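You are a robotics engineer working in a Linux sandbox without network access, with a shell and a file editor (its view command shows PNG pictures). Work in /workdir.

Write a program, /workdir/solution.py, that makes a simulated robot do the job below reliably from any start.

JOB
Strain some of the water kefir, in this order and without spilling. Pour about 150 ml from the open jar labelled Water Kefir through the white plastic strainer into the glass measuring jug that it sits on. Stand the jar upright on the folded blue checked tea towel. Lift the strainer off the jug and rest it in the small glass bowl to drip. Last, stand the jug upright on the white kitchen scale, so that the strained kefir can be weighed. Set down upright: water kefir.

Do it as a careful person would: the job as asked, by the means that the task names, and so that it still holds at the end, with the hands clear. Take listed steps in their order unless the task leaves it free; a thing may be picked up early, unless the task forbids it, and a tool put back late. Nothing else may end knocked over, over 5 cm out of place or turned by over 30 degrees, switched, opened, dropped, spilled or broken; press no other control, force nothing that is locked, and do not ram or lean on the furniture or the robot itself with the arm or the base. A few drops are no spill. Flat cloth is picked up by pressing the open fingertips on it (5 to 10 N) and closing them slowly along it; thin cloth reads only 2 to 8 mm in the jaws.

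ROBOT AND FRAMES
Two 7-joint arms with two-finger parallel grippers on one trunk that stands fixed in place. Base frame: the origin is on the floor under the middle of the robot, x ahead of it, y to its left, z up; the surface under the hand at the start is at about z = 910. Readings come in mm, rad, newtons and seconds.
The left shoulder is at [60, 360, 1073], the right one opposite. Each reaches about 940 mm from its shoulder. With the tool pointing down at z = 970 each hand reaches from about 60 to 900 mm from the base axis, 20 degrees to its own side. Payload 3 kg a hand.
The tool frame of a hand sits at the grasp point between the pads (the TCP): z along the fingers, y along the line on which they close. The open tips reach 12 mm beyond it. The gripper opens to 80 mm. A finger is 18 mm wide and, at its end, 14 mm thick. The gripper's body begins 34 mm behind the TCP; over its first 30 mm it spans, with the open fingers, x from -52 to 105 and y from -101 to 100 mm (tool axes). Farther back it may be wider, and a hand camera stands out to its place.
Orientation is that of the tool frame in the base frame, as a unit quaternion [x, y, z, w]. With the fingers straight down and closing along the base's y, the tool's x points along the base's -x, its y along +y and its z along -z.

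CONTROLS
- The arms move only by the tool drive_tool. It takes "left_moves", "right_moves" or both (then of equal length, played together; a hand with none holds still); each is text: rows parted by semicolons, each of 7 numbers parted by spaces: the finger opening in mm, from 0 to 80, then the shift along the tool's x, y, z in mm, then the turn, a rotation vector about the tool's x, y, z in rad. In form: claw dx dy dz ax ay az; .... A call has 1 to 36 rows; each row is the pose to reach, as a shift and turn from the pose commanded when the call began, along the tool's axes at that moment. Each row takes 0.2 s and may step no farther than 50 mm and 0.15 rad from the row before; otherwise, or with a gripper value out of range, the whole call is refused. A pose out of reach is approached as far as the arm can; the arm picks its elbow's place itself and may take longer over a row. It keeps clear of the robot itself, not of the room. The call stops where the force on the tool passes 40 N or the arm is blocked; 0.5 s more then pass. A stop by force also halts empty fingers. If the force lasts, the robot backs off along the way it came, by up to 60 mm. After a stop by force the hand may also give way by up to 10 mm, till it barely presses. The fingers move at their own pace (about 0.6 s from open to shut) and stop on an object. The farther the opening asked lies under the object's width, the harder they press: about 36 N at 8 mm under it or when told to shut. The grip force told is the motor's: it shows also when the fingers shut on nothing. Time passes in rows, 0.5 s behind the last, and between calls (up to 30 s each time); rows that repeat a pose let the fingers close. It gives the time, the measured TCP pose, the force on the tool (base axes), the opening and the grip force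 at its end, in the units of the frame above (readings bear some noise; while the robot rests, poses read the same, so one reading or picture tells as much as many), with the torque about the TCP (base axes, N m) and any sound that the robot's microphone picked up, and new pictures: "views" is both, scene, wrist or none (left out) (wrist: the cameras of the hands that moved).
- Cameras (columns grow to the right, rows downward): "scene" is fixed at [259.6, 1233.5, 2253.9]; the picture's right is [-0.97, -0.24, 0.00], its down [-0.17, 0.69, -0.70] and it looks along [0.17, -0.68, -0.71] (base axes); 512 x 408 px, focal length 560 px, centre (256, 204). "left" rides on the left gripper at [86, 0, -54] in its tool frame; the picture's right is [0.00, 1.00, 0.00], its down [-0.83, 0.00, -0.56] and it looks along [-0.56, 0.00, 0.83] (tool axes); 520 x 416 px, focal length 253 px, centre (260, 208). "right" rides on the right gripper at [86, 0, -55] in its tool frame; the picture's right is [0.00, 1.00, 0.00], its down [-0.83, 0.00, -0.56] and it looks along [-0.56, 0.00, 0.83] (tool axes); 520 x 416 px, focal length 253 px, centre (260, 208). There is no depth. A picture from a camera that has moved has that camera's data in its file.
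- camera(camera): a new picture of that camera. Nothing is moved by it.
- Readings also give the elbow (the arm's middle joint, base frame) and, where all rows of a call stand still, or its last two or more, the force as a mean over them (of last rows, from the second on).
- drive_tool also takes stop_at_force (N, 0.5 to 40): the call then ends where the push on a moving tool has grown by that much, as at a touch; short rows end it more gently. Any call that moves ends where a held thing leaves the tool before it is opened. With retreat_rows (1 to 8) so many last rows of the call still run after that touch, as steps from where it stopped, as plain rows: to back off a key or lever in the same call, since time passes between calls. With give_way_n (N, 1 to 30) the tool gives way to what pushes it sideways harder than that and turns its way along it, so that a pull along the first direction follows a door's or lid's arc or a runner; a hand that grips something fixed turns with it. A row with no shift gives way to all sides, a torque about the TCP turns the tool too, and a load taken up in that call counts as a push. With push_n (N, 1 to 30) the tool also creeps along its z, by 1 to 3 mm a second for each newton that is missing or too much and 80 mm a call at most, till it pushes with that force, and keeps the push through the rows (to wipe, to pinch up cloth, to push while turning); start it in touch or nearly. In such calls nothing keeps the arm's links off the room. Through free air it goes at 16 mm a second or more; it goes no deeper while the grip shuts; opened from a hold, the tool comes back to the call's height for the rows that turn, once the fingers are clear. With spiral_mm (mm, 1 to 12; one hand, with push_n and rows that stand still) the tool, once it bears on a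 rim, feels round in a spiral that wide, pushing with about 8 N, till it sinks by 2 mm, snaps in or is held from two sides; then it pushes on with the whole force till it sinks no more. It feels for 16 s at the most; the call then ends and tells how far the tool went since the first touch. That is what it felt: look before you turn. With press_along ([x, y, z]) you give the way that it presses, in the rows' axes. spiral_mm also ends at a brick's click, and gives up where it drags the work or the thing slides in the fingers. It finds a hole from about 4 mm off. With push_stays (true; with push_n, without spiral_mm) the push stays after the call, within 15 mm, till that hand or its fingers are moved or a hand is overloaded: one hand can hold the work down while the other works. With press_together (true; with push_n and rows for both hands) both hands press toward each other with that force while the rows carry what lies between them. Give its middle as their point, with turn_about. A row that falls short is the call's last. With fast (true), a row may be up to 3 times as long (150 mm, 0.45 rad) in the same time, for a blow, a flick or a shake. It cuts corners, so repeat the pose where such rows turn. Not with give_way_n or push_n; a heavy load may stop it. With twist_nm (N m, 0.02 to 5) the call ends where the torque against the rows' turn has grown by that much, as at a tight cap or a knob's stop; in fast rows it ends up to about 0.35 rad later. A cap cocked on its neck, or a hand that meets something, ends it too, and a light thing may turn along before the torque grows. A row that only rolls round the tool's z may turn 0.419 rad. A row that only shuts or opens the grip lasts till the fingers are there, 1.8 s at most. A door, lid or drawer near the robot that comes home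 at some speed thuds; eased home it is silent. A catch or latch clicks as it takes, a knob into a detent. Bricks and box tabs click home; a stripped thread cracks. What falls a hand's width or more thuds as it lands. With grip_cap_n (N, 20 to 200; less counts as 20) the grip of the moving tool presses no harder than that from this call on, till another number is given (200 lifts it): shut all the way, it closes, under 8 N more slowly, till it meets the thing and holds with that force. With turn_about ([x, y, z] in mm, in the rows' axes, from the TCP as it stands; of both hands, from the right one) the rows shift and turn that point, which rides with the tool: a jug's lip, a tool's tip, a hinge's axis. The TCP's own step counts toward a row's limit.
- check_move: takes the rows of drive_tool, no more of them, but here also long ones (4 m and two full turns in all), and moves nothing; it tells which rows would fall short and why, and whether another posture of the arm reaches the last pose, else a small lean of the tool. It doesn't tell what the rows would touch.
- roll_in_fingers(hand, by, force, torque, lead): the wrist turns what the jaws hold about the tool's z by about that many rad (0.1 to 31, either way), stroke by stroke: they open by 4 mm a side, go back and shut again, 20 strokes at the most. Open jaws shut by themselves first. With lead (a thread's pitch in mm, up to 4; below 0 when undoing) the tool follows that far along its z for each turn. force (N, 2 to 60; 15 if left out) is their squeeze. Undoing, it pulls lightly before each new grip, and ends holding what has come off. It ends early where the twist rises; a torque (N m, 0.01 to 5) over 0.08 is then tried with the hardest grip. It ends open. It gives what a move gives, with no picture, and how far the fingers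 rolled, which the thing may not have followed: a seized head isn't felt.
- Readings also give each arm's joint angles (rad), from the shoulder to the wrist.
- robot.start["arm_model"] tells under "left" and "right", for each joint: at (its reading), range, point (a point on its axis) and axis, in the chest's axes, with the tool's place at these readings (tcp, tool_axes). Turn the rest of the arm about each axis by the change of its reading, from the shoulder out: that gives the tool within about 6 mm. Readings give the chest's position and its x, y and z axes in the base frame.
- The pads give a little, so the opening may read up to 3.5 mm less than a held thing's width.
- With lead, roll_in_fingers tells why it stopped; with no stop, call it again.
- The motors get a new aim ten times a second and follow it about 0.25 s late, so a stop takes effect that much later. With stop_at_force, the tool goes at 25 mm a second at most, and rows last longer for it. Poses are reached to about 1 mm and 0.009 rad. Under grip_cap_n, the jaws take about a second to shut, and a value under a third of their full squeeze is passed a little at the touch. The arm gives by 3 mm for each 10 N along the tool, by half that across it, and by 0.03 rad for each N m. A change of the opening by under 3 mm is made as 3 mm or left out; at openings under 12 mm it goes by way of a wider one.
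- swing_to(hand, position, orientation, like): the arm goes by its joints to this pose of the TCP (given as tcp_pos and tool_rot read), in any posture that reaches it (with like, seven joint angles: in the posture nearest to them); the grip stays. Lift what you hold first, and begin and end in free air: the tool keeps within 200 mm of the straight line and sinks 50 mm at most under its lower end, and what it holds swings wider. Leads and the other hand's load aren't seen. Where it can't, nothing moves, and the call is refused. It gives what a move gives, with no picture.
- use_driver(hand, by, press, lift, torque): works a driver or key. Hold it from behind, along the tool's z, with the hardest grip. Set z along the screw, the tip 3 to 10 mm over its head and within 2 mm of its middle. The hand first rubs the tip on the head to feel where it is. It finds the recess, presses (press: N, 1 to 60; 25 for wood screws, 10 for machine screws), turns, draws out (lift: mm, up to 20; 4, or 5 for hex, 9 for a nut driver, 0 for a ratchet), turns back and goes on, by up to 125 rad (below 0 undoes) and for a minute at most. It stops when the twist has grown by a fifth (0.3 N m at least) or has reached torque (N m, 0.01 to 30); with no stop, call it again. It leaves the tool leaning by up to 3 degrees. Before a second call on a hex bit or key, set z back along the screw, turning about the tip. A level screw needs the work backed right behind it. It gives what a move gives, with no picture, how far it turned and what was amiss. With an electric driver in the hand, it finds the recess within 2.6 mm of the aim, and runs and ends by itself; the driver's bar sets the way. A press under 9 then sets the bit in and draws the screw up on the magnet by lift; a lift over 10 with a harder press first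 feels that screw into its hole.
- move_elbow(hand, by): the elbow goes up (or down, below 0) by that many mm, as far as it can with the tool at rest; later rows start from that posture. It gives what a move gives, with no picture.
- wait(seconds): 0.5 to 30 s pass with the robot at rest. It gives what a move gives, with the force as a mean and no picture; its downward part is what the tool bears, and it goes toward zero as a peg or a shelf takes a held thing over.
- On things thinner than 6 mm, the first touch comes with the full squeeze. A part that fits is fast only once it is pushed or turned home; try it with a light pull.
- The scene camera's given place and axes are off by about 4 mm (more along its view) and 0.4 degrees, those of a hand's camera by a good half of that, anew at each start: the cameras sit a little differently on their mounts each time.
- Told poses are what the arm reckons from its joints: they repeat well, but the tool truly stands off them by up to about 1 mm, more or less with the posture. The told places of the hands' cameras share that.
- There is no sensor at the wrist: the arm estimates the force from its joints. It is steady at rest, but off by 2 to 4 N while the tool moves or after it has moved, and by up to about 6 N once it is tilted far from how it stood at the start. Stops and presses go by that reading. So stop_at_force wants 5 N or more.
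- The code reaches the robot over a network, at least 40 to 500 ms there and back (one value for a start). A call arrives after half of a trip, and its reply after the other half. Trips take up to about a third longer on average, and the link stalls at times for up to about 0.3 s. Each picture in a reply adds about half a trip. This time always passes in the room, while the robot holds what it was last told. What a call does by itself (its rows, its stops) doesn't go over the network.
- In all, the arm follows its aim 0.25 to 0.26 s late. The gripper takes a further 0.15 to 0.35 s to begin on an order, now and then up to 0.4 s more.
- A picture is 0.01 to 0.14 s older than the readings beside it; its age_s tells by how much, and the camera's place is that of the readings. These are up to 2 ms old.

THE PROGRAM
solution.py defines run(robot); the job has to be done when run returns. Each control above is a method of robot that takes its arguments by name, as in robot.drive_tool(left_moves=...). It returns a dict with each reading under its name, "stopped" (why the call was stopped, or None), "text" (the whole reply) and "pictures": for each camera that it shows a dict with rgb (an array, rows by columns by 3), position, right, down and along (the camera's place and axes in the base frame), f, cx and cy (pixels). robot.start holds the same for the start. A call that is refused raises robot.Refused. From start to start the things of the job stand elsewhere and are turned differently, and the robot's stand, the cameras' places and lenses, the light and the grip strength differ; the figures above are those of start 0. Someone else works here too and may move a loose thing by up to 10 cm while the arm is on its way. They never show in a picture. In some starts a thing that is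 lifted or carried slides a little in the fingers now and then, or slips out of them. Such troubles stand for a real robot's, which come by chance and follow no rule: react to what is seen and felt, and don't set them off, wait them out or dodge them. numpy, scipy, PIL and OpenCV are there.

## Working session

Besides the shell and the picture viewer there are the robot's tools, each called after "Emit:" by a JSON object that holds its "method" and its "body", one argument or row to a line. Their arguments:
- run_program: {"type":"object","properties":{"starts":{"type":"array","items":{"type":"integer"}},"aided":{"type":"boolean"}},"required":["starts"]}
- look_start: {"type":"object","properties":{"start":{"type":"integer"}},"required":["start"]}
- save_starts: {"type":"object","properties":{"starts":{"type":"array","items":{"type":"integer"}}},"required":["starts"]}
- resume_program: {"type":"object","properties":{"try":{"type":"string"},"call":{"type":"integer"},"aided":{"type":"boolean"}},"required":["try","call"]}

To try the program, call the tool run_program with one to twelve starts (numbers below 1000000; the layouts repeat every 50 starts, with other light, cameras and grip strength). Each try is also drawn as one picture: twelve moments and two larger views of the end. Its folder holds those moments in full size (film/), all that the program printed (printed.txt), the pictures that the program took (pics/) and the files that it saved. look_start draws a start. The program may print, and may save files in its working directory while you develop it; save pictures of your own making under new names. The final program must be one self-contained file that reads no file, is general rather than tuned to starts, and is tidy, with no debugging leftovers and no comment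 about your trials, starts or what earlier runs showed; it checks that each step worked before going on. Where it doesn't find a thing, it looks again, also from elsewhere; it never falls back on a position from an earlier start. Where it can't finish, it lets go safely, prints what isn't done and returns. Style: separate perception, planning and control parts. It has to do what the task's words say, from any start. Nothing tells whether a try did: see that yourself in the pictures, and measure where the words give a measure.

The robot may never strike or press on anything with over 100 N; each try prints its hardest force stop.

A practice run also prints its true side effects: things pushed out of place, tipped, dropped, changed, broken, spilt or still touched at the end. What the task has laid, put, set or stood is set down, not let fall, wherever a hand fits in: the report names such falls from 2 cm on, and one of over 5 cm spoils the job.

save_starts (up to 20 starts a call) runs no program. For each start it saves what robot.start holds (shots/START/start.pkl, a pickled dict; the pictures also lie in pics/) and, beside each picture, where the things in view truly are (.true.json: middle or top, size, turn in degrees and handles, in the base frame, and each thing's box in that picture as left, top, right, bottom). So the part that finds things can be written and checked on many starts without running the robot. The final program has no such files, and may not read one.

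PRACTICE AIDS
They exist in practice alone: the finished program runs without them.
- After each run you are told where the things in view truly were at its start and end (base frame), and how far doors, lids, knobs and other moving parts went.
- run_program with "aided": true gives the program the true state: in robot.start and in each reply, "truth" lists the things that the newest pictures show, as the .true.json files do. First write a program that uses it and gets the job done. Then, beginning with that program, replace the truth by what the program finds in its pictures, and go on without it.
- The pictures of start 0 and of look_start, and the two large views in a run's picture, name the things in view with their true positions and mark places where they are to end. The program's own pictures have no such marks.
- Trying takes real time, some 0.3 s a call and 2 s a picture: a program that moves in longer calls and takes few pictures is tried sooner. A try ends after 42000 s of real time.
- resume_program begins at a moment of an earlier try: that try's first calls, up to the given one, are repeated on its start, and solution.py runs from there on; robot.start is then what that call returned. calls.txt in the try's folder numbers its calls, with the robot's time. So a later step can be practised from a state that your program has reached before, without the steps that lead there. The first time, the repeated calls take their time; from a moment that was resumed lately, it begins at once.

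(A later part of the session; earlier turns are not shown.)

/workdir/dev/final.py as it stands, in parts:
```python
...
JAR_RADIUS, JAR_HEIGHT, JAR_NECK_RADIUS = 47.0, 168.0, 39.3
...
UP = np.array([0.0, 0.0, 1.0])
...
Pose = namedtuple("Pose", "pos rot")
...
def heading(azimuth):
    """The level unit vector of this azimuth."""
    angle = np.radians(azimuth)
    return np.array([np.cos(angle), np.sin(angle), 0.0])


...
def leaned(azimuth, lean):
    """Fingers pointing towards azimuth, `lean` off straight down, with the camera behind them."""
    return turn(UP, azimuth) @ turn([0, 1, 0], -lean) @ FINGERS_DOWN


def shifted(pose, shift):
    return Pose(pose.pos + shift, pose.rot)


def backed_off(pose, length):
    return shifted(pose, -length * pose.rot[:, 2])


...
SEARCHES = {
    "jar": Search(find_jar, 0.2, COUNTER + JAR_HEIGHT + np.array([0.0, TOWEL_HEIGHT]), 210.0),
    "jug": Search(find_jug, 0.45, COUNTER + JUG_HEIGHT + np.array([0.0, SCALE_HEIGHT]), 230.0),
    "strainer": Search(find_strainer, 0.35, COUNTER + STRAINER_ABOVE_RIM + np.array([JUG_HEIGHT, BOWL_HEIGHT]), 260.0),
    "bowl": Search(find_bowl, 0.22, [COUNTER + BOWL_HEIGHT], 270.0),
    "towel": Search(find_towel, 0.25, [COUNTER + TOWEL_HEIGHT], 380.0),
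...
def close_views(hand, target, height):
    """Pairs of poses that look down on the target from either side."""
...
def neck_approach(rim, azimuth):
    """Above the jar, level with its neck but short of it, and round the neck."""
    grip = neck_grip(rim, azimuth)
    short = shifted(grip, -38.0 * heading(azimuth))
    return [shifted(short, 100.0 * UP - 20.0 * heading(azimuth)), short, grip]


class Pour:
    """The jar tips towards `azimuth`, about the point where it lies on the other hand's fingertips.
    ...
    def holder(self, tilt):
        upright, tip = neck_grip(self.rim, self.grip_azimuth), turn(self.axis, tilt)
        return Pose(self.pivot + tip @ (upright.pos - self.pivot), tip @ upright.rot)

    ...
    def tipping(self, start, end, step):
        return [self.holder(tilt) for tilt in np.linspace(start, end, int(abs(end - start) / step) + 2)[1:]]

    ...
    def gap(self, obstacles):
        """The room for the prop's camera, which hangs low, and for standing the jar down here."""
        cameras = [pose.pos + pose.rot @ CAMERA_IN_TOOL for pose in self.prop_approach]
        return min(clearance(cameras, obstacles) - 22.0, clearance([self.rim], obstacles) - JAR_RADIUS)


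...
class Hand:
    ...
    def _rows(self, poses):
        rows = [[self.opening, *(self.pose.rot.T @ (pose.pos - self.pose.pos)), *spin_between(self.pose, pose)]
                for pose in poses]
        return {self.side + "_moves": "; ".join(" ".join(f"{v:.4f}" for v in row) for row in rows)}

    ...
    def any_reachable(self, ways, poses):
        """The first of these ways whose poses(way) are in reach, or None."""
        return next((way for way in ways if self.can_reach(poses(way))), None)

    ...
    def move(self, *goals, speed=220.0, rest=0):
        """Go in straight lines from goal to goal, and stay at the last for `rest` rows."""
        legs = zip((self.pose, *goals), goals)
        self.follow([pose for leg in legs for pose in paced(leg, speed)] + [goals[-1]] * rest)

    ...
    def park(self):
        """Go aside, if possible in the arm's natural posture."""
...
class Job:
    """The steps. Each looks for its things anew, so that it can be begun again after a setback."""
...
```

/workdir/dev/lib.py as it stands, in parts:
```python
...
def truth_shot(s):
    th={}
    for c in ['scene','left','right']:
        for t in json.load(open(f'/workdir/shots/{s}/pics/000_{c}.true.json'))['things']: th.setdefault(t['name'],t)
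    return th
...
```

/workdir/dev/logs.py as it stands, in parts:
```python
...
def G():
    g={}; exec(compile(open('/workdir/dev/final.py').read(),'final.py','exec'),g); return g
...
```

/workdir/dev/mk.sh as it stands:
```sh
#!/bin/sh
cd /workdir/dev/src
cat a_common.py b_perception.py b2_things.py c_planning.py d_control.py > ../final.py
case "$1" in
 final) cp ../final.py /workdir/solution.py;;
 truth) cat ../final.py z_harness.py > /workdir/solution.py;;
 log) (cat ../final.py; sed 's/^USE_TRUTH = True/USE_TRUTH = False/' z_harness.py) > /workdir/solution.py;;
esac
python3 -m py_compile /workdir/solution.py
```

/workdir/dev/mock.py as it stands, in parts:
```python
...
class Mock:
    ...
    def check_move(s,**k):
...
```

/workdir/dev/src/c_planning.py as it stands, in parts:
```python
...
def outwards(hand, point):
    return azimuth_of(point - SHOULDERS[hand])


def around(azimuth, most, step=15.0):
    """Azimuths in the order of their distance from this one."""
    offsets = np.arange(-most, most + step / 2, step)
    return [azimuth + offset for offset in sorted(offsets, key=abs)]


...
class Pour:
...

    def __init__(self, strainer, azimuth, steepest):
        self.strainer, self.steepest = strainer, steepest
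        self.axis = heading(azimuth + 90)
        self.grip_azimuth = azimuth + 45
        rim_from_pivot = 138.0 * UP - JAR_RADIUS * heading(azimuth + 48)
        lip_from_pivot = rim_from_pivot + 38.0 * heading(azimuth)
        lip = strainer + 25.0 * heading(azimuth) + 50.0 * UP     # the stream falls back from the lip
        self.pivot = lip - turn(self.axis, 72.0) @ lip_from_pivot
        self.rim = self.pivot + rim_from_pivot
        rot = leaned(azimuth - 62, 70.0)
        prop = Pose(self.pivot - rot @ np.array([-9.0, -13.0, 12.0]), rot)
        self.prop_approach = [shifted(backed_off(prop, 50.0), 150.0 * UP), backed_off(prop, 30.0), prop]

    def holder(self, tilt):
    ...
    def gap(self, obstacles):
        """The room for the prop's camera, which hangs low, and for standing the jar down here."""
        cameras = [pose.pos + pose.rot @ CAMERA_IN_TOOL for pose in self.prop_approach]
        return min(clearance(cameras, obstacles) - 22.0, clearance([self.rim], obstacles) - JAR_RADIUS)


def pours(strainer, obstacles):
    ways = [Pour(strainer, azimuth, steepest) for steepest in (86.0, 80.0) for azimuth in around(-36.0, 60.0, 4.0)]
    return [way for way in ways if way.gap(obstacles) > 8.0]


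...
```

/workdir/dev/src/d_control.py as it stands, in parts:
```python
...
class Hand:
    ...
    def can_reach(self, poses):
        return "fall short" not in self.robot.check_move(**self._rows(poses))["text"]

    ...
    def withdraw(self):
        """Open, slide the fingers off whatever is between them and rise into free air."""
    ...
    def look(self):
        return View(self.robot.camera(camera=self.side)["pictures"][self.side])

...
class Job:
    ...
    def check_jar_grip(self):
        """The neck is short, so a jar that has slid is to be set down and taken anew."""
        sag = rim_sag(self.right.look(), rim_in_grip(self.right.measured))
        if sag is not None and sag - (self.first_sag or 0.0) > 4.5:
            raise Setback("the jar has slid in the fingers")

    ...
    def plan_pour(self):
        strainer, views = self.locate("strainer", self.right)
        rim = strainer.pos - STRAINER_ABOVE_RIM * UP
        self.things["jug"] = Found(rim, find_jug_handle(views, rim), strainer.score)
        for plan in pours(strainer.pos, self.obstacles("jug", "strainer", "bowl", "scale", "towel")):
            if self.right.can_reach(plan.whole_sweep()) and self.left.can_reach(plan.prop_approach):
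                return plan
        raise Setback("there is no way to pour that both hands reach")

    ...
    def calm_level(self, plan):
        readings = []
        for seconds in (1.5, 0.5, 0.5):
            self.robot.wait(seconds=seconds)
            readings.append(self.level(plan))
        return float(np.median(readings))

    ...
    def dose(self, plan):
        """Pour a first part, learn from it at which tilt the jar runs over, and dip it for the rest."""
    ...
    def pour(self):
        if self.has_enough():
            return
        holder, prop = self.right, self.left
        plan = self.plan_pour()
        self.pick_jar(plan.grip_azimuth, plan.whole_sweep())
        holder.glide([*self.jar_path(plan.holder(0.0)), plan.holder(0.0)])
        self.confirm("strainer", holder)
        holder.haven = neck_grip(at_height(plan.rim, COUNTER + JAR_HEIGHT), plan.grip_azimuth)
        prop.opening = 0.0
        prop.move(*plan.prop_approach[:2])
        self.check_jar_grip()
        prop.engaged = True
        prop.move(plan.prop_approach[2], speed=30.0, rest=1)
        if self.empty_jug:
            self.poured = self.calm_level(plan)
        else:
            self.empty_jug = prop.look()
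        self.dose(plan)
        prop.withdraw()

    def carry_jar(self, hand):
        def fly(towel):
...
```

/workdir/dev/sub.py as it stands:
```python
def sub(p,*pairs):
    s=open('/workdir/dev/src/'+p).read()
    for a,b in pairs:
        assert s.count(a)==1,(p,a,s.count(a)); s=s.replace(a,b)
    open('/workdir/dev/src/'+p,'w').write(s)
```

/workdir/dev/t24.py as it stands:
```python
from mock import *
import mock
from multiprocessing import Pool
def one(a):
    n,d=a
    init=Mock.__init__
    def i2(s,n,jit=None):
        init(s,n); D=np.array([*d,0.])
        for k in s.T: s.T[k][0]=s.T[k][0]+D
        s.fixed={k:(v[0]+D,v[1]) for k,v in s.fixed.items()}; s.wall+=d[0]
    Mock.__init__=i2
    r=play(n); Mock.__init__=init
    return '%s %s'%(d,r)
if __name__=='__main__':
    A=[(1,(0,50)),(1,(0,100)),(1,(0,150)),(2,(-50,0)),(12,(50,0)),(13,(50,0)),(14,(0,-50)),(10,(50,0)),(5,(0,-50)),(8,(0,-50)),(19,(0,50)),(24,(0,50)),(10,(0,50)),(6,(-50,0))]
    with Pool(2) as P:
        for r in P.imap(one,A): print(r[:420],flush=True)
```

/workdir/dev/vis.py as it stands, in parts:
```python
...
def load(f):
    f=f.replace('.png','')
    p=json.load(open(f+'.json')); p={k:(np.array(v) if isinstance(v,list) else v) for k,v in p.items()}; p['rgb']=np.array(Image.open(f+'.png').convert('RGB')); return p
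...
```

```bash
cd /workdir/dev; export OMP_NUM_THREADS=1; cat lib.py | head -60; cat > t26.py <<'E'
import json,numpy as np,glob
from PIL import Image
from logs import G
from lib import truth_shot
g=G()
def V(n):
    d=json.load(open(f'/workdir/runs/023_start43/pics/{n}.json')); d['rgb']=np.array(Image.open(f'/workdir/runs/023_start43/pics/{n}.png').convert('RGB')); return d
print(json.load(open('/workdir/runs/023_start43/pics/045_right.json')))
for k,v in truth_shot(43).items(): print(k,v['centre'],v.get('yaw'))
E
python3 t26.py; python3 mock.py 43
```

```text
import json,pickle,glob,os,numpy as np,cv2
from vis import *
def truth_shot(s):
    th={}
    for c in ['scene','left','right']:
        for t in json.load(open(f'/workdir/shots/{s}/pics/000_{c}.true.json'))['things']: th.setdefault(t['name'],t)
    return th
def shot(s):
    return pickle.load(open(f'/workdir/shots/{s}/start.pkl','rb'))
def tile(ims,cols):
    h=max(i.shape[0] for i in ims);w=max(i.shape[1] for i in ims)
    M=np.zeros((h*((len(ims)+cols-1)//cols),w*cols,3),np.uint8)
    for k,i in enumerate(ims):
        if i.ndim==2: i=np.dstack([i]*3)
        M[h*(k//cols):h*(k//cols)+i.shape[0],w*(k%cols):w*(k%cols)+i.shape[1]]=i
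    return M
def show(ims,cols,out='/tmp/m.png'):
    Image.fromarray(tile(ims,cols)).save(out)
def hz(d): return np.array([np.cos(np.radians(d)),np.sin(np.radians(d)),0])
def spic(st,h): return {k:(np.array(v) if isinstance(v,list) else v) for k,v in st['pictures'][h].items()}
{'position': [635.9, -41.8, 1273.8], 'right': [-0.4361, 0.8999, -0.0002], 'down': [0.6082, 0.2949, 0.737], 'along': [0.6633, 0.3213, -0.676], 'f': 253.3, 'cx': 260.0, 'cy': 208.0, 'age_s': 0.113}
water kefir jar [526.0, -55.0, 994.0] 13.0
glass measuring jug [808.0, 14.0, 958.0] 60.0
folded tea towel [433.0, -263.0, 918.0] 26.0
white plastic strainer [841.0, -35.0, 996.0] -40.0
small glass bowl [829.0, 286.0, 939.0] 156.0
43 110s 58c ml0 NNN ['Setback: there is no way to pour that both hands reach', 'Setback: there is no way to pour that both hands reach', 'Setback: there is no way to pour that both hands reach', 'Setback: there is no way to pour that both hands reach', 'Setback: there is no way to pour that both hands reach', 'Setback: there is no way to pour that both hands reach', 'Setback: there is no way to pour that both hands reach', 'Setback: there is no way to pour that both hands reach', 'The jug holds about 0 ml. Not done: pour the kefir through the strainer; stand the jar on the towel; rest the strainer in the bowl; stand the jug on the scale; get about 150 ml into the jug'] {}Traceback (most recent call last):
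  File "/workdir/dev/t26.py", line 9, in <module>
    for k,v in truth_shot(43).items(): print(k,v['centre'],v.get('yaw'))
                                               ~^^^^^^^^^^
KeyError: 'centre'
```

```bash
cd /workdir/dev; export OMP_NUM_THREADS=1; cat > t26.py <<'E'
import json,numpy as np,glob
from PIL import Image
from logs import G
from lib import truth_shot,hz
g=G(); F=g['Found']
def V(n):
    d=json.load(open(f'/workdir/runs/023_start43/pics/{n}.json')); d['rgb']=np.array(Image.open(f'/workdir/runs/023_start43/pics/{n}.png').convert('RGB')); return g['View'](d)
vs=[V(n) for n in ('045_right','047_right')]
s=g['find']('strainer',vs,g['area_around'](np.array([800,0,1013.]),120)); print(s)
rim=s.pos-[0,0,7]; y=g['find_jug_handle'](vs,rim); print(y)
sv=[V(n) for n in '005_left 008_left 012_left 015_left 020_right 024_right 027_right 031_right'.split()]
T={n:g['find'](n,sv,g['WORK_AREA']) for n in ('jar','bowl','towel','scale')}; print(T)
T['strainer']=s; T['jug']=F(rim,y,1)
for az in range(-72,-20,4):
    p=g['Pour'](s.pos,az,86)
    print(az,{n:int(p.gap(g['footprint'](n,T[n]))) for n in('jug','strainer','bowl','scale','towel')},np.round(p.rim),np.round(p.prop_approach[2].pos))
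E
python3 t26.py
```

```text
Found(pos=array([ 803.06970393,   -2.77246591, 1013.        ]), yaw=319.2175747997776, score=np.float64(0.753241240978241))
60.0
{'jar': Found(pos=array([ 529.95936333,  -56.33048794, 1078.        ]), yaw=0.0, score=0.7608687877655029), 'bowl': Found(pos=array([834.14006823, 286.28728379, 969.        ]), yaw=0.0, score=0.4494665265083313), 'towel': Found(pos=array([ 433.66801544, -263.50651511,  927.        ]), yaw=25.679330719380665, score=np.float64(0.846106767654419)), 'scale': Found(pos=array([473.29677409, 259.41124396, 928.        ]), yaw=90.0192083241092, score=np.float64(0.8348147869110107))}
-72 {'jug': 31, 'strainer': 31, 'bowl': 36, 'scale': 154, 'towel': 364} [ 760.  130. 1165.] [ 822.  112. 1022.]
-68 {'jug': 31, 'strainer': 31, 'bowl': 21, 'scale': 146, 'towel': 355} [ 751.  127. 1165.] [ 814.  113. 1022.]
-64 {'jug': 31, 'strainer': 31, 'bowl': 7, 'scale': 139, 'towel': 347} [ 742.  123. 1165.] [ 806.  114. 1022.]
-60 {'jug': 31, 'strainer': 31, 'bowl': -4, 'scale': 132, 'towel': 338} [ 733.  118. 1165.] [ 798.  114. 1022.]
-56 {'jug': 31, 'strainer': 31, 'bowl': -13, 'scale': 126, 'towel': 329} [ 725.  113. 1165.] [ 790.  113. 1022.]
-52 {'jug': 31, 'strainer': 31, 'bowl': -18, 'scale': 121, 'towel': 319} [ 717.  107. 1165.] [ 782.  112. 1022.]
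-48 {'jug': 31, 'strainer': 31, 'bowl': -17, 'scale': 117, 'towel': 310} [ 710.  101. 1165.] [ 774.  110. 1022.]
-44 {'jug': 31, 'strainer': 31, 'bowl': -11, 'scale': 114, 'towel': 300} [ 703.   94. 1165.] [ 766.  108. 1022.]
-40 {'jug': 31, 'strainer': 31, 'bowl': 0, 'scale': 112, 'towel': 290} [ 696.   87. 1165.] [ 758.  105. 1022.]
-36 {'jug': 31, 'strainer': 31, 'bowl': 11, 'scale': 111, 'towel': 281} [ 690.   79. 1165.] [ 751.  102. 1022.]
-32 {'jug': 31, 'strainer': 31, 'bowl': 26, 'scale': 111, 'towel': 271} [ 685.   71. 1165.] [ 744.   98. 1022.]
-28 {'jug': 31, 'strainer': 31, 'bowl': 41, 'scale': 113, 'towel': 261} [ 680.   63. 1165.] [ 737.   93. 1022.]
-24 {'jug': 31, 'strainer': 31, 'bowl': 56, 'scale': 115, 'towel': 252} [ 675.   54. 1165.] [ 730.   88. 1022.]
```

View /workdir/runs/023_start43/film.png

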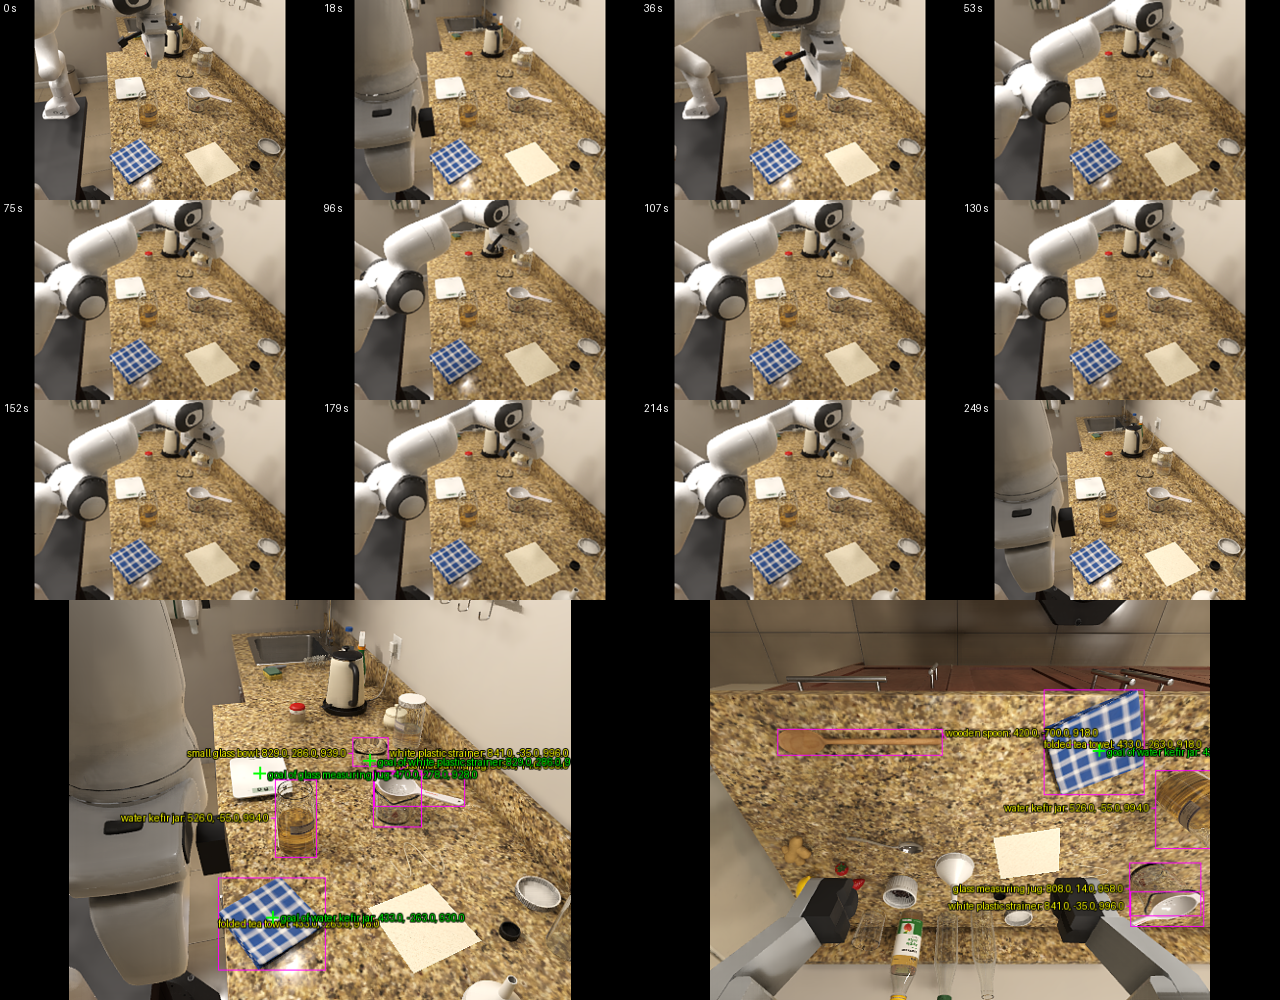

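```bash
cd /workdir/runs; ls 023_start41/film 023_start43/film; python3 - <<'E'
from PIL import Image
import glob
fs=sorted(glob.glob('/workdir/runs/023_start43/film/*'))
ims=[Image.open(f).convert('RGB') for f in fs[:3]]
print([i.size for i in ims])
W=Image.new('RGB',(1400,600))
w,h=ims[0].size
W.paste(ims[0].crop((int(w*.3),0,int(w*.65),int(h*.35))).resize((700,560),Image.LANCZOS),(0,0))
W.paste(ims[2].crop((int(w*.25),int(h*.1),int(w*.65),int(h*.5))).resize((700,560),Image.LANCZOS),(700,0))
W.save('/tmp/m.png')
E
```

```text
023_start41/film:
00_0s.png
01_18s.png
02_35s.png
03_54s.png
04_74s.png
05_94s.png
06_109s.png
07_133s.png
08_160s.png
09_199s.png
10_238s.png
11_273s.png

023_start43/film:
00_0s.png
01_18s.png
02_36s.png
03_53s.png
04_75s.png
05_96s.png
06_107s.png
07_130s.png
08_152s.png
09_179s.png
10_214s.png
11_249s.png
[(640, 400), (640, 400), (640, 400)]
```

View /tmp/m.png

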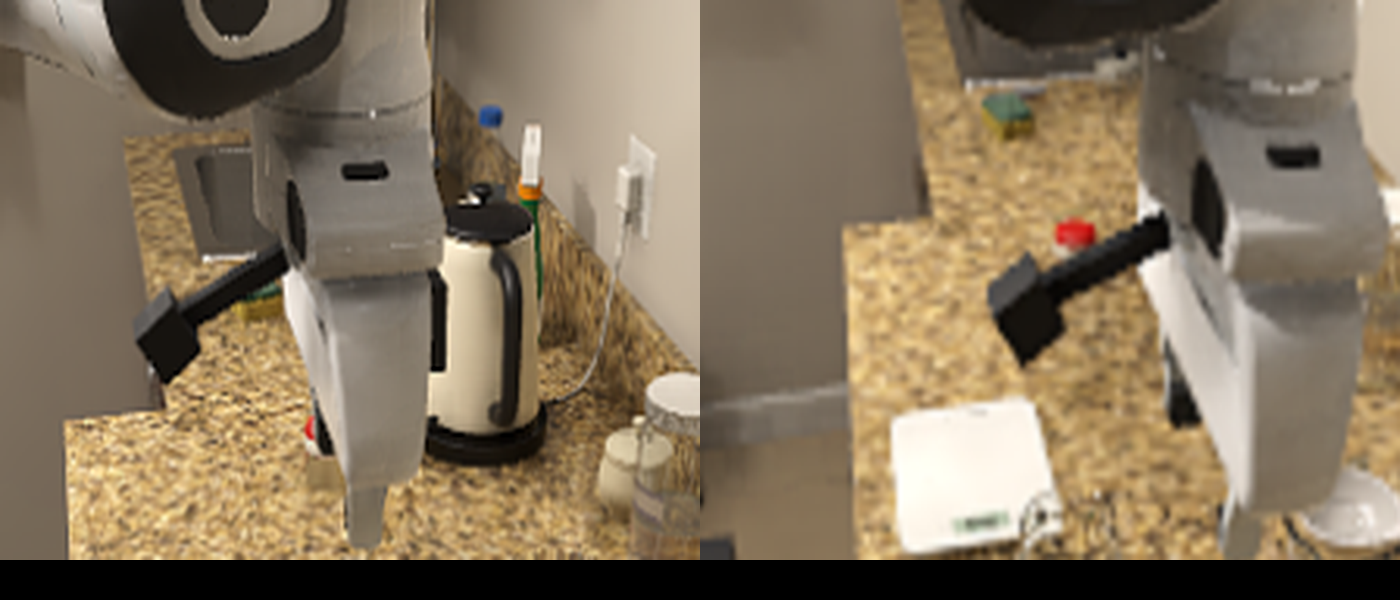

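```bash
cd /workdir/dev; export OMP_NUM_THREADS=1; cat > t27.py <<'E'
import numpy as np
from logs import G
g=G(); UP=g['UP']; Pose=g['Pose']
S=np.array([803,-3,1013.]); az=-44
p=g['Pour'](S,az,86)
body=np.array([[x*w,y,z] for z,w in((-36,20),(-50,24),(-70,32),(-100,32)) for x in(-1,0,1) for y in np.arange(-101,102,4)])
fing=np.array([[x,y*w,z] for z,w,in((0,14),(-10,16),(-20,21),(-34,27)) for x in(-10,10) for y in(-1,1)])
def d(pts,tilt):
    R=g['turn'](p.axis,tilt); rim=p.pivot+R@(p.rim-p.pivot); q=(pts-rim)@R
    dh=np.hypot(q[:,0],q[:,1])-47; dz=np.maximum(q[:,2],-168-q[:,2]); return np.where((dh>0)&(dz>0),np.hypot(dh,dz),np.maximum(dh,dz)).min()
for sl in(62,58,56,54):
    rot=g['leaned'](az-sl,70); prop=Pose(p.pivot-rot@np.array([-9,-13,12.]),rot)
    print(sl,'body',[int(d(prop.pos+body@rot.T,t)) for t in range(0,90,12)],'fing',[round(d(prop.pos+fing@rot.T,t)) for t in range(0,90,12)])
    tip=np.array([[x,y,12] for x in(-9,9) for y in(-14,14)]); allp=np.vstack([body,fing,tip])
    for back,up in((30,150),(28,110),(25,110)):
        near=g['backed_off'](prop,back); ab=g['shifted'](g['backed_off'](prop,back+(20 if up==150 else 8)),up*UP)
        w=[g['between'](a,b,t) for a,b in((g['park_pose']('left'),ab),(ab,near)) for t in np.linspace(0,1,40)]
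        h=p.holder(0); hb=h.pos+body@h.rot.T
        print('   ',back,up,'jar',round(min(d(x.pos+allp@x.rot.T,0) for x in w),1),'holder',round(min(np.linalg.norm((x.pos+allp[::3]@x.rot.T)[:,None]-hb[::3],axis=2).min() for x in w)))
E
python3 t27.py
cat > x_reach.py <<'E'

def run(robot):
    job=Job(robot); R,L=job.right,job.left; L.park()
    S0=np.array([803.,-3.,1013.]); jar=np.array([530.,-56.,1078.])
    R.move(R.any_reachable(close_views('right',S0,SEARCHES['strainer'].range),list)[1])
    def ok(h,poses):
        t=robot.check_move(**h._rows(poses))['text']
        return 'Y' if 'fall short' not in t else 'p' if 'another posture' in t else '-'
    for S in (S0,S0+[0,50,0],S0+[50,-50,0]):
        for az in (-56,-52,-48,-44,-40,-36,-32,-28):
            p=Pour(S,az,86.); res=[]
            for off in (62,56):
                rot=leaned(az-off,70.); prop=Pose(p.pivot-rot@np.array([-9.,-13.,12.]),rot)
                res.append(ok(L,[shifted(backed_off(prop,36),110*UP),backed_off(prop,28),prop]))
            print(S[:2],az,'holder',ok(R,p.tipping(0,86,20)),ok(R,p.tipping(0,80,20)),'via jar',ok(R,neck_approach(jar,az+45)+p.tipping(0,86,20)),'upright',ok(R,[p.holder(0)]),'prop',res)
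E
cat final.py x_reach.py > ../solution.py
```

```text
62 body [10, 12, 13, 12, 9, 9, 12, 15] fing [4, 3, 3, 3, 3, 3, 4, 4]
    30 150 jar 14.8 holder 19
    28 110 jar 13.5 holder 15
    25 110 jar 11.6 holder 12
58 body [7, 9, 10, 9, 6, 7, 10, 13] fing [3, 3, 3, 2, 2, 3, 3, 4]
    30 150 jar 13.4 holder 13
    28 110 jar 12.1 holder 9
    25 110 jar 10.3 holder 7
56 body [5, 8, 9, 8, 4, 5, 9, 12] fing [3, 2, 2, 2, 2, 2, 3, 3]
    30 150 jar 12.6 holder 10
    28 110 jar 11.4 holder 6
    25 110 jar 9.6 holder 5
54 body [4, 6, 7, 6, 3, 4, 8, 12] fing [3, 2, 2, 2, 2, 2, 3, 3]
    30 150 jar 11.9 holder 8
    28 110 jar 10.7 holder 5
    25 110 jar 8.9 holder 4
```

Emit:
{"method": "run_program", "body": {
  "starts": [43],
  "aided": true
}}

```text
start 43: the program ran to its end; ended at 45 s after 156 calls; force stops 0; side effects: none; picture: runs/026_start43/film.png
truly, at the start (base frame, mm): water kefir jar middle [526.0, -55.0, 994.0], turned 13.0 degrees; glass measuring jug middle [808.0, 14.0, 958.0], turned 60.0 degrees; folded tea towel middle [433.0, -263.0, 918.0], turned 26.0 degrees; white plastic strainer middle [841.0, -35.0, 996.0], turned -40.0 degrees; small glass bowl middle [829.0, 286.0, 939.0], turned 156.0 degrees; kitchen scale pan top [470.0, 278.0, 928.0], turned 0.0 degrees; kitchen scale middle [470.0, 260.0, 919.0], turned 0.0 degrees; kitchen scale tare button middle [525.0, 174.0, 929.0], slid to -0.0 (shut 0.0, open 2.0)
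truly, at the end (base frame, mm): water kefir jar middle [526.0, -55.0, 994.0], turned 13.0 degrees; glass measuring jug middle [808.0, 14.0, 958.0], turned 60.0 degrees; folded tea towel middle [433.0, -263.0, 918.0], turned 26.0 degrees; white plastic strainer middle [841.0, -35.0, 996.0], turned -40.0 degrees; small glass bowl middle [829.0, 286.0, 939.0], turned 156.0 degrees; kitchen scale pan top [470.0, 278.0, 928.0], turned 0.0 degrees; cotton string middle [792.0, -175.0, 911.0]; muslin jar cover middle [730.0, -340.0, 910.0], its own corners [[635.0, -279.0, 910.0], [668.0, -435.0, 910.0], [825.0, -402.0, 910.0], [792.0, -245.0, 910.0]], 100% lying open
truly, parts that move: kitchen scale tare button slides from 0 (shut) to 2 (open) mm: -0 at the start, -0 to -0 on the way, -0 at the end
[803.  -3.] -56 holder Y Y via jar Y upright Y prop ['-', 'p']
[803.  -3.] -52 holder Y Y via jar Y upright Y prop ['p', 'Y']
[803.  -3.] -48 holder Y Y via jar Y upright Y prop ['Y', 'Y']
[803.  -3.] -44 holder - Y via jar - upright Y prop ['Y', 'Y']
[803.  -3.] -40 holder - - via jar - upright Y prop ['Y', 'Y']
[803.  -3.] -36 holder - - via jar - upright Y prop ['Y', 'Y']
[803.  -3.] -32 holder - - via jar - upright Y prop ['Y', 'Y']
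[803.  -3.] -28 holder - - via jar - upright Y prop ['Y', 'Y']
[803.  47.] -56 holder Y Y via jar Y upright Y prop ['-', 'p']
[803.  47.] -52 holder Y Y via jar Y upright Y prop ['p', 'p']
[803.  47.] -48 holder - Y via jar - upright Y prop ['p', 'Y']
[803.  47.] -44 holder - - via jar - upright Y prop ['Y', 'Y']
[803.  47.] -40 holder - - via jar - upright Y prop ['Y', 'Y']
[803.  47.] -36 holder - - via jar - upright Y prop ['Y', 'Y']
[803.  47.] -32 holder - - via jar - upright Y prop ['Y', 'Y']
[803.  47.] -28 holder - - via jar - upright Y prop ['Y', 'Y']
[853. -53.] -56 holder - Y via jar - upright Y prop ['-', '-']
[853. -53.] -52 holder - - via jar - upright Y prop ['-', '-']
[853. -53.] -48 holder - - via jar - upright Y prop ['-', '-']
[853. -53.] -44 holder - - via jar - upright Y prop ['-', 'p']
[853. -53.] -40 holder - - via jar - upright Y prop ['p', 'Y']
[853. -53.] -36 holder - - via jar - upright Y prop ['Y', 'Y']
[853. -53.] -32 holder - - via jar - upright Y prop ['Y', 'Y']
[853. -53.] -28 holder - - via jar - upright Y prop ['Y', 'Y']
```

```bash
cd /workdir/dev; ./mk.sh final
```

```text
(no output)
```

```bash
cd /workdir/dev; export OMP_NUM_THREADS=1; cat > t27.py <<'E'
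import numpy as np
from logs import G
g=G(); UP=g['UP']; Pose=g['Pose']; H=g['heading']
S=np.array([803,-3,1013.])
body=np.array([[x*w,y,z] for z,w in((-36,20),(-50,24),(-70,32),(-100,32)) for x in(-1,0,1) for y in np.arange(-101,102,4)])
fing=np.array([[x,y*w,z] for z,w,in((0,14),(-10,16),(-20,21),(-34,27)) for x in(-10,10) for y in(-1,1)])
tip=np.array([[x,y,12] for x in(-9,9) for y in(-14,14)]); allp=np.vstack([body,fing,tip])
def d(pts,tilt):
    R=g['turn'](p.axis,tilt); rim=p.pivot+R@(p.rim-p.pivot); q=(pts-rim)@R
    dh=np.hypot(q[:,0],q[:,1])-47; dz=np.maximum(q[:,2],-168-q[:,2]); return np.where((dh>0)&(dz>0),np.hypot(dh,dz),np.maximum(dh,dz)).min()
for S,az in (((803,-3),-48),((803,-3),-44),((700,-50),-36),((660,60),-20),((700,60),-64)):
  p=g['Pour'](np.array([*S,1013.]),az,86); print(S,az)
  for sl in(62,56):
    rot=g['leaned'](az-sl,70); prop=Pose(p.pivot-rot@np.array([-9,-13,12.]),rot)
    for out,back,back2,up in((0,30,50,150),(10,14,20,80),(8,16,20,70),(8,16,24,60)):
        near=g['shifted'](g['backed_off'](prop,back),out*H(az+48)); ab=g['shifted'](g['backed_off'](near,back2-back),up*UP)
        w=[g['between'](a,b,t) for a,b in((g['park_pose']('left'),ab),(ab,near)) for t in np.linspace(0,1,60)]
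        h=p.holder(0); hb=h.pos+body@h.rot.T
        dj=[d(x.pos+allp@x.rot.T,0) for x in w]; dh=[np.linalg.norm((x.pos+allp[::3]@x.rot.T)[:,None]-hb[::3],axis=2).min() for x in w]
        cam=[x.pos+x.rot@g['CAMERA_IN_TOOL'] for x in (near,prop)]
        print('   ',sl,out,back,back2,up,'jar',round(min(dj),1),np.argmin(dj),'holder',round(min(dh)),np.argmin(dh),'bowl',round(g['clearance'](cam,[(np.array([834,286.]),54,0)])-22),'wrist',round(np.linalg.norm(g['backed_off'](ab,210).pos-g['SHOULDERS']['left'])))
E
python3 t27.py
```

```text
(803, -3) -48
    62 0 30 50 150 jar 14.8 119 holder 14 50 bowl 1 wrist 819
    62 10 14 20 80 jar 6.9 55 holder 10 54 bowl 14 wrist 806
    62 8 16 20 70 jar 5.7 55 holder 14 53 bowl 12 wrist 803
    62 8 16 24 60 jar 9.1 55 holder 22 51 bowl 12 wrist 803
    56 0 30 50 150 jar 12.6 119 holder 10 68 bowl 1 wrist 794
    56 10 14 20 80 jar 6.3 55 holder 6 53 bowl 12 wrist 783
    56 8 16 20 70 jar 5.2 56 holder 11 52 bowl 11 wrist 780
    56 8 16 24 60 jar 8.3 56 holder 19 52 bowl 11 wrist 780
(803, -3) -44
    62 0 30 50 150 jar 14.8 119 holder 19 69 bowl 7 wrist 796
    62 10 14 20 80 jar 9.9 56 holder 13 54 bowl 17 wrist 784
    62 8 16 20 70 jar 8.5 56 holder 18 53 bowl 16 wrist 781
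    62 8 16 24 60 jar 11.7 56 holder 25 52 bowl 16 wrist 781
    56 0 30 50 150 jar 12.6 119 holder 10 68 bowl 10 wrist 770
    56 10 14 20 80 jar 9.0 56 holder 9 54 bowl 18 wrist 761
    56 8 16 20 70 jar 7.6 56 holder 14 53 bowl 17 wrist 757
    56 8 16 24 60 jar 10.7 56 holder 22 53 bowl 17 wrist 757
(700, -50) -36
    62 0 30 50 150 jar 14.8 119 holder 19 69 bowl 135 wrist 653
    62 10 14 20 80 jar 14.9 119 holder 22 55 bowl 137 wrist 643
    62 8 16 20 70 jar 13.9 119 holder 26 54 bowl 137 wrist 640
    62 8 16 24 60 jar 13.9 119 holder 34 54 bowl 137 wrist 638
    56 0 30 50 150 jar 12.6 119 holder 10 68 bowl 144 wrist 627
    56 10 14 20 80 jar 13.6 119 holder 14 55 bowl 144 wrist 619
    56 8 16 20 70 jar 12.5 119 holder 20 54 bowl 145 wrist 616
    56 8 16 24 60 jar 12.5 119 holder 29 54 bowl 145 wrist 614
(660, 60) -20
    62 0 30 50 150 jar 14.8 119 holder 19 69 bowl 194 wrist 523
    62 10 14 20 80 jar 14.9 119 holder 27 53 bowl 185 wrist 511
    62 8 16 20 70 jar 13.9 119 holder 30 53 bowl 186 wrist 508
    62 8 16 24 60 jar 13.9 119 holder 36 53 bowl 186 wrist 506
    56 0 30 50 150 jar 12.6 119 holder 10 68 bowl 205 wrist 498
    56 10 14 20 80 jar 13.6 119 holder 19 54 bowl 196 wrist 488
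    56 8 16 20 70 jar 12.5 119 holder 21 53 bowl 198 wrist 484
    56 8 16 24 60 jar 12.5 119 holder 28 52 bowl 198 wrist 482
(700, 60) -64
    62 0 30 50 150 jar 14.8 119 holder 5 45 bowl -6 wrist 809
    62 10 14 20 80 jar -6.8 53 holder 2 47 bowl 0 wrist 787
    62 8 16 20 70 jar -7.5 53 holder 0 47 bowl -1 wrist 784
    62 8 16 24 60 jar -4.2 53 holder 3 47 bowl -1 wrist 785
    56 0 30 50 150 jar 12.6 119 holder 6 50 bowl 2 wrist 788
    56 10 14 20 80 jar -6.8 53 holder 3 52 bowl 5 wrist 768
    56 8 16 20 70 jar -7.5 53 holder 1 45 bowl 5 wrist 764
    56 8 16 24 60 jar -4.2 53 holder 2 46 bowl 5 wrist 765
```

```bash
cd /workdir/dev; export OMP_NUM_THREADS=1; python3 - <<'E'
from sub import sub
sub('c_planning.py',
("""    def __init__(self, strainer, azimuth, steepest):
        self.strainer, self.steepest = strainer, steepest
        self.axis = heading(azimuth + 90)
        self.grip_azimuth = azimuth + 45
        rim_from_pivot = 138.0 * UP - JAR_RADIUS * heading(azimuth + 48)
""","""    def __init__(self, strainer, azimuth, steepest, prop_slant):
        self.strainer, self.steepest = strainer, steepest
        self.axis = heading(azimuth + 90)
        self.grip_azimuth = azimuth + 45
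        off_the_jar = heading(azimuth + 48)
        rim_from_pivot = 138.0 * UP - JAR_RADIUS * off_the_jar
"""),
("""        rot = leaned(azimuth - 62, 70.0)
        prop = Pose(self.pivot - rot @ np.array([-9.0, -13.0, 12.0]), rot)
        self.prop_approach = [shifted(backed_off(prop, 50.0), 150.0 * UP), backed_off(prop, 30.0), prop]
""","""        rot = leaned(azimuth - prop_slant, 70.0)
        self.prop = Pose(self.pivot - rot @ np.array([-9.0, -13.0, 12.0]), rot)
        near = shifted(backed_off(self.prop, 16.0), 8.0 * off_the_jar)
        inwards = -heading(outwards("left", near.pos))
        self.prop_approach = [shifted(backed_off(near, 100.0), 110.0 * UP + 80.0 * inwards),
                              shifted(backed_off(near, 10.0), 60.0 * UP), near]
"""),
("""for pose in self.prop_approach]
        return min(""","""for pose in (self.prop_approach[-1], self.prop)]
        return min("""),
("""    ways = [Pour(strainer, azimuth, steepest) for steepest in (86.0, 80.0) for azimuth in around(-36.0, 60.0, 4.0)]
""","""    ways = [Pour(strainer, azimuth, steepest, prop_slant) for steepest in (86.0, 80.0) for prop_slant in (62.0, 56.0)
            for azimuth in around(-36.0, 60.0, 4.0)]
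"""))
sub('d_control.py',
("self.left.can_reach(plan.prop_approach):","self.left.can_reach([*plan.prop_approach, plan.prop]):"),
("""        prop.opening = 0.0
        prop.move(*plan.prop_approach[:2])
        self.check_jar_grip()
        prop.engaged = True
        prop.move(plan.prop_approach[2], speed=30.0, rest=1)
        if self.empty_jug:
            self.poured = self.calm_level(plan)
        else:
            self.empty_jug = prop.look()
        self.dose(plan)
        prop.withdraw()
""","""        prop.opening = 0.0
        prop.move(*plan.prop_approach)
        try:
            self.check_jar_grip()
            prop.move(plan.prop, speed=30.0, rest=1)
            if self.empty_jug:
                self.poured = self.calm_level(plan)
            else:
                self.empty_jug = prop.look()
            self.dose(plan)
        finally:
            prop.move(*plan.prop_approach[::-1], speed=120.0)
"""))
E
./mk.sh final; cat mock_stubs.py; cat > t27.py <<'E'
import numpy as np
from logs import G
g=G(); UP=g['UP']; Pose=g['Pose']; H=g['heading']
body=np.array([[x*w,y,z] for z,w in((-36,20),(-50,24),(-70,32),(-100,32)) for x in(-1,0,1) for y in np.arange(-101,102,4)])
fing=np.array([[x,y*w,z] for z,w,in((0,14),(-10,16),(-20,21),(-34,27)) for x in(-10,10) for y in(-1,1)])
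tip=np.array([[x,y,12] for x in(-9,9) for y in(-14,14)]); allp=np.vstack([body,fing,tip])
def d(pts,tilt):
    R=g['turn'](p.axis,tilt); rim=p.pivot+R@(p.rim-p.pivot); q=(pts-rim)@R
    dh=np.hypot(q[:,0],q[:,1])-47; dz=np.maximum(q[:,2],-168-q[:,2]); return np.where((dh>0)&(dz>0),np.hypot(dh,dz),np.maximum(dh,dz)).min()
for S,az in (((803,-3),-48),((803,-3),-44),((700,-50),-36),((660,60),-20),((660,-90),-4),((700,60),-64)):
  for sl in(62,56):
        p=g['Pour'](np.array([*S,1013.]),az,86,sl); A=[g['park_pose']('left'),*p.prop_approach]
        w=[g['between'](a,b,t) for a,b in zip(A,A[1:]) for t in np.linspace(0,1,30)]
        h=p.holder(0); hb=h.pos+body@h.rot.T
        dj=[d(x.pos+allp@x.rot.T,0) for x in w]; dh=[np.linalg.norm((x.pos+allp[::3]@x.rot.T)[:,None]-hb[::3],axis=2).min() for x in w]
        print(S,az,sl,'jar',round(min(dj),1),np.argmin(dj),'holder',round(min(dh)),np.argmin(dh),'bowl',round(p.gap([(np.array([834,286.]),54,0)])),'wrist',[round(np.linalg.norm(g['backed_off'](a,210).pos-g['SHOULDERS']['left'])) for a in A[1:]])
E
python3 t27.py; python3 mock.py 43 | cut -c1-600
```

```text
F=G['Found']
class V:
    def __init__(s,p): s.position=p[0]+p[1]@[86,0,-54]
G['View']=V
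def mk(n):
    def f(views,area,z):
        p,y=m.T[n]; inside=area[0]<p[0]<area[1] and area[2]<p[1]<area[3]
        return F(p.copy(),y,1.0-abs(z-p[2])/100 if inside else 0.)
    return f
for n in list(G['SEARCHES']): G['SEARCHES'][n]=G['SEARCHES'][n]._replace(finder=mk(n))
G['find_jug_handle']=lambda *a,**k:m.T['jug'][1]
G['read_level']=lambda *a,**k:m.ml
_sp=G['Job'].pick_strainer
def sp(self,hand,hold):
    G['print']('pick',hand.side,tuple(hold),round(self.things['strainer'].yaw)) if hand.side=='right' or hold.towards else None; return _sp(self,hand,hold)
G['Job'].pick_strainer=sp
G['find_neck']=lambda v,e:F(e,0,1.)
G['rim_sag']=lambda v,e:0.
G['neck_off_centre']=lambda *a:0.
_gl=G['Hand'].glide
def gl(self,way):
    if self.load=='jug' or len(way)>10:
        foot=G['feet_in_hand'](self.load,self.things[self.load],self.grip)[0][0]
        hs=[(p.pos+p.rot@foot)[2]-910 for p in way[:-1] or way]
        d=way[-1].pos-way[0].pos; n=np.array([-d[1],d[0],0])/max(1,np.hypot(d[0],d[1])); off=max(((p.pos-way[0].pos)@n for p in way),key=abs)
        if max(hs)>45 or abs(off)>30: G['print']('%s h%d a%d'%(self.load,max(hs),off))
    return _gl(self,way)
G['Hand'].glide=gl
_pj=G['Job'].pick_jug
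def pj(self,hand,a,s):
    G['print']('JUG',hand.side[0],int(a),s,self.things['jug'].pos[:2].astype(int)); return _pj(self,hand,a,s)
G['Job'].pick_jug=pj
_wp=G['watch_poses']
def wp(hand,target,back,height,taken):
    ws=list(_wp(hand,target,back,height,taken))
    if not ws: G['print']('NOWATCH',back)
    else:
        c=ws[0][0].pos+ws[0][0].rot@G['CAMERA_IN_TOOL']; d=G['distance'](c,target)-back
        if d>10: G['print']('far%d+%d'%(back,d))
    return iter(ws)
G['watch_poses']=wp
(803, -3) -48 62 jar 13.9 89 holder 42 51 bowl 12 wrist [772, 804, 796]
(803, -3) -48 56 jar 12.5 89 holder 35 51 bowl 11 wrist [742, 780, 774]
(803, -3) -44 62 jar 13.9 89 holder 44 51 bowl 16 wrist [745, 781, 774]
(803, -3) -44 56 jar 12.5 89 holder 36 51 bowl 17 wrist [715, 757, 751]
(700, -50) -36 62 jar 13.9 89 holder 47 53 bowl 137 wrist [592, 639, 633]
(700, -50) -36 56 jar 12.5 89 holder 40 52 bowl 145 wrist [561, 614, 609]
(660, 60) -20 62 jar 13.9 89 holder 50 54 bowl 186 wrist [461, 505, 499]
(660, 60) -20 56 jar 12.5 89 holder 42 53 bowl 198 wrist [430, 481, 476]
(660, -90) -4 62 jar 13.9 89 holder 54 58 bowl 303 wrist [365, 463, 461]
(660, -90) -4 56 jar 12.5 89 holder 43 59 bowl 314 wrist [341, 446, 446]
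(700, 60) -64 62 jar 13.9 89 holder 26 26 bowl -1 wrist [777, 786, 776]
(700, 60) -64 56 jar 12.5 89 holder 27 27 bowl 5 wrist [753, 766, 757]
43 388s 213c ml143 YYY ['pick right (0, 18, 15) -40', 'pick right (0, 5, 15) -82', 'pick right (180, 20, 0) -113', 'pick left (180, 20, 0) 154', 'JUG l 150 -1 [799   0]'] {}
```

```bash
cd /workdir/dev; export OMP_NUM_THREADS=1; python3 mock.py | awk '{print $5,$NF}' | sort | uniq -c; python3 t24.py; ./mk.sh log
```

```text
     30 YYY {}
(0, 50) 1 400s 217c ml143 YYY ['pick right (0, 18, 15) -40', 'pick right (0, 5, 15) -82', 'pick right (180, 20, 0) -114', 'pick left (180, 20, 0) 151', 'JUG l 150 -1 [799 -50]'] {}
(0, 100) 1 391s 215c ml143 YYY ['pick right (0, 18, 15) -40', 'pick right (0, 5, 15) -82', 'pick right (180, 20, 0) -113', 'pick left (180, 20, 0) 154', 'JUG l 150 -1 [799   0]'] {}
(0, 150) 1 273s 151c ml143 YYY ['far290+70', 'JUG l 150 -1 [799  49]'] {}
(-50, 0) 2 347s 193c ml143 YYY ['pick right (0, 5, 15) -40', 'pick right (180, 20, 0) -127', 'pick left (180, 20, 0) 146', 'far290+140', 'JUG l 150 1 [ 749 -100]'] {}
(50, 0) 12 403s 217c ml143 YYY ['pick right (0, 18, 15) -40', 'pick right (0, 5, 15) -82', 'pick right (180, 20, 0) -114', 'pick left (180, 20, 0) 151', 'far290+140', 'JUG l 150 -1 [799 -50]'] {}
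(50, 0) 13 397s 215c ml143 YYY ['pick right (0, 18, 15) -40', 'pick right (0, 5, 15) -82', 'pick right (180, 20, 0) -113', 'pick left (180, 20, 0) 154', 'far290+140', 'JUG l 150 -1 [799   0]'] {}
(0, -50) 14 348s 193c ml143 YYY ['pick right (0, 5, 15) -40', 'pick right (180, 20, 0) -127', 'pick left (180, 20, 0) 146', 'JUG l 150 1 [ 749 -100]'] {}
(50, 0) 10 273s 152c ml143 YYY ['far290+70', 'JUG l 150 -1 [799  49]'] {}
(0, -50) 5 263s 149c ml143 YYY ['far290+70', 'JUG l 150 1 [ 649 -100]'] {}
(0, -50) 8 258s 149c ml143 YYY ['far290+70', 'JUG l 150 1 [ 649 -100]'] {}
(0, 50) 19 267s 149c ml143 YYY ['far290+70', 'JUG l 150 -1 [699  99]'] {}
(0, 50) 24 262s 149c ml143 YYY ['far290+70', 'JUG l 150 -1 [649  99]'] {}
(0, 50) 10 272s 151c ml143 YYY ['far290+70', 'JUG l 150 -1 [749  99]'] {}
(-50, 0) 6 261s 149c ml143 YYY ['far290+70', 'JUG l 150 1 [599   0]'] {}
```

Emit:
{"method": "run_program", "body": {
  "starts": [43],
  "aided": true
}}

```text
start 43: the program ran to its end; ended at 514 s after 539 calls; force stops 0; side effects: none; picture: runs/027_start43/film.png
truly, at the start (base frame, mm): water kefir jar middle [526.0, -55.0, 994.0], turned 13.0 degrees; glass measuring jug middle [808.0, 14.0, 958.0], turned 60.0 degrees; folded tea towel middle [433.0, -263.0, 918.0], turned 26.0 degrees; white plastic strainer middle [841.0, -35.0, 996.0], turned -40.0 degrees; small glass bowl middle [829.0, 286.0, 939.0], turned 156.0 degrees; kitchen scale pan top [470.0, 278.0, 928.0], turned 0.0 degrees; kitchen scale middle [470.0, 260.0, 919.0], turned 0.0 degrees; kitchen scale tare button middle [525.0, 174.0, 929.0], slid to -0.0 (shut 0.0, open 2.0)
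truly, at the end (base frame, mm): water kefir jar middle [438.0, -265.0, 1011.0], turned 7.0 degrees; glass measuring jug middle [477.0, 292.0, 976.0], turned 64.0 degrees; folded tea towel middle [433.0, -262.0, 918.0], turned 26.0 degrees; white plastic strainer middle [798.0, 244.0, 958.0], turned -128.0 degrees; small glass bowl middle [829.0, 286.0, 939.0], turned 156.0 degrees; kitchen scale pan top [470.0, 278.0, 928.0], turned 0.0 degrees; wooden spoon middle [420.0, -700.0, 918.0], turned -90.0 degrees
truly, parts that move: kitchen scale tare button slides from 0 (shut) to 2 (open) mm: -0 at the start, -0 to -0 on the way, -0 at the end; kettle lid turns from 0 (shut) to 82 (open) degrees: -0 at the start, -0 to -0 on the way, -0 at the end; dial turns from 0 (shut) to 355 (open) degrees: 0 at the start, 0 to 0 on the way, 0 at the end; kettle switch turns from 0 (shut) to 14 (open) degrees: 0 at the start, 0 to 0 on the way, 0 at the end
The jug holds about 150 ml. Done.
```

```bash
cd /workdir/dev; ./mk.sh final
```

```text
(no output)
```

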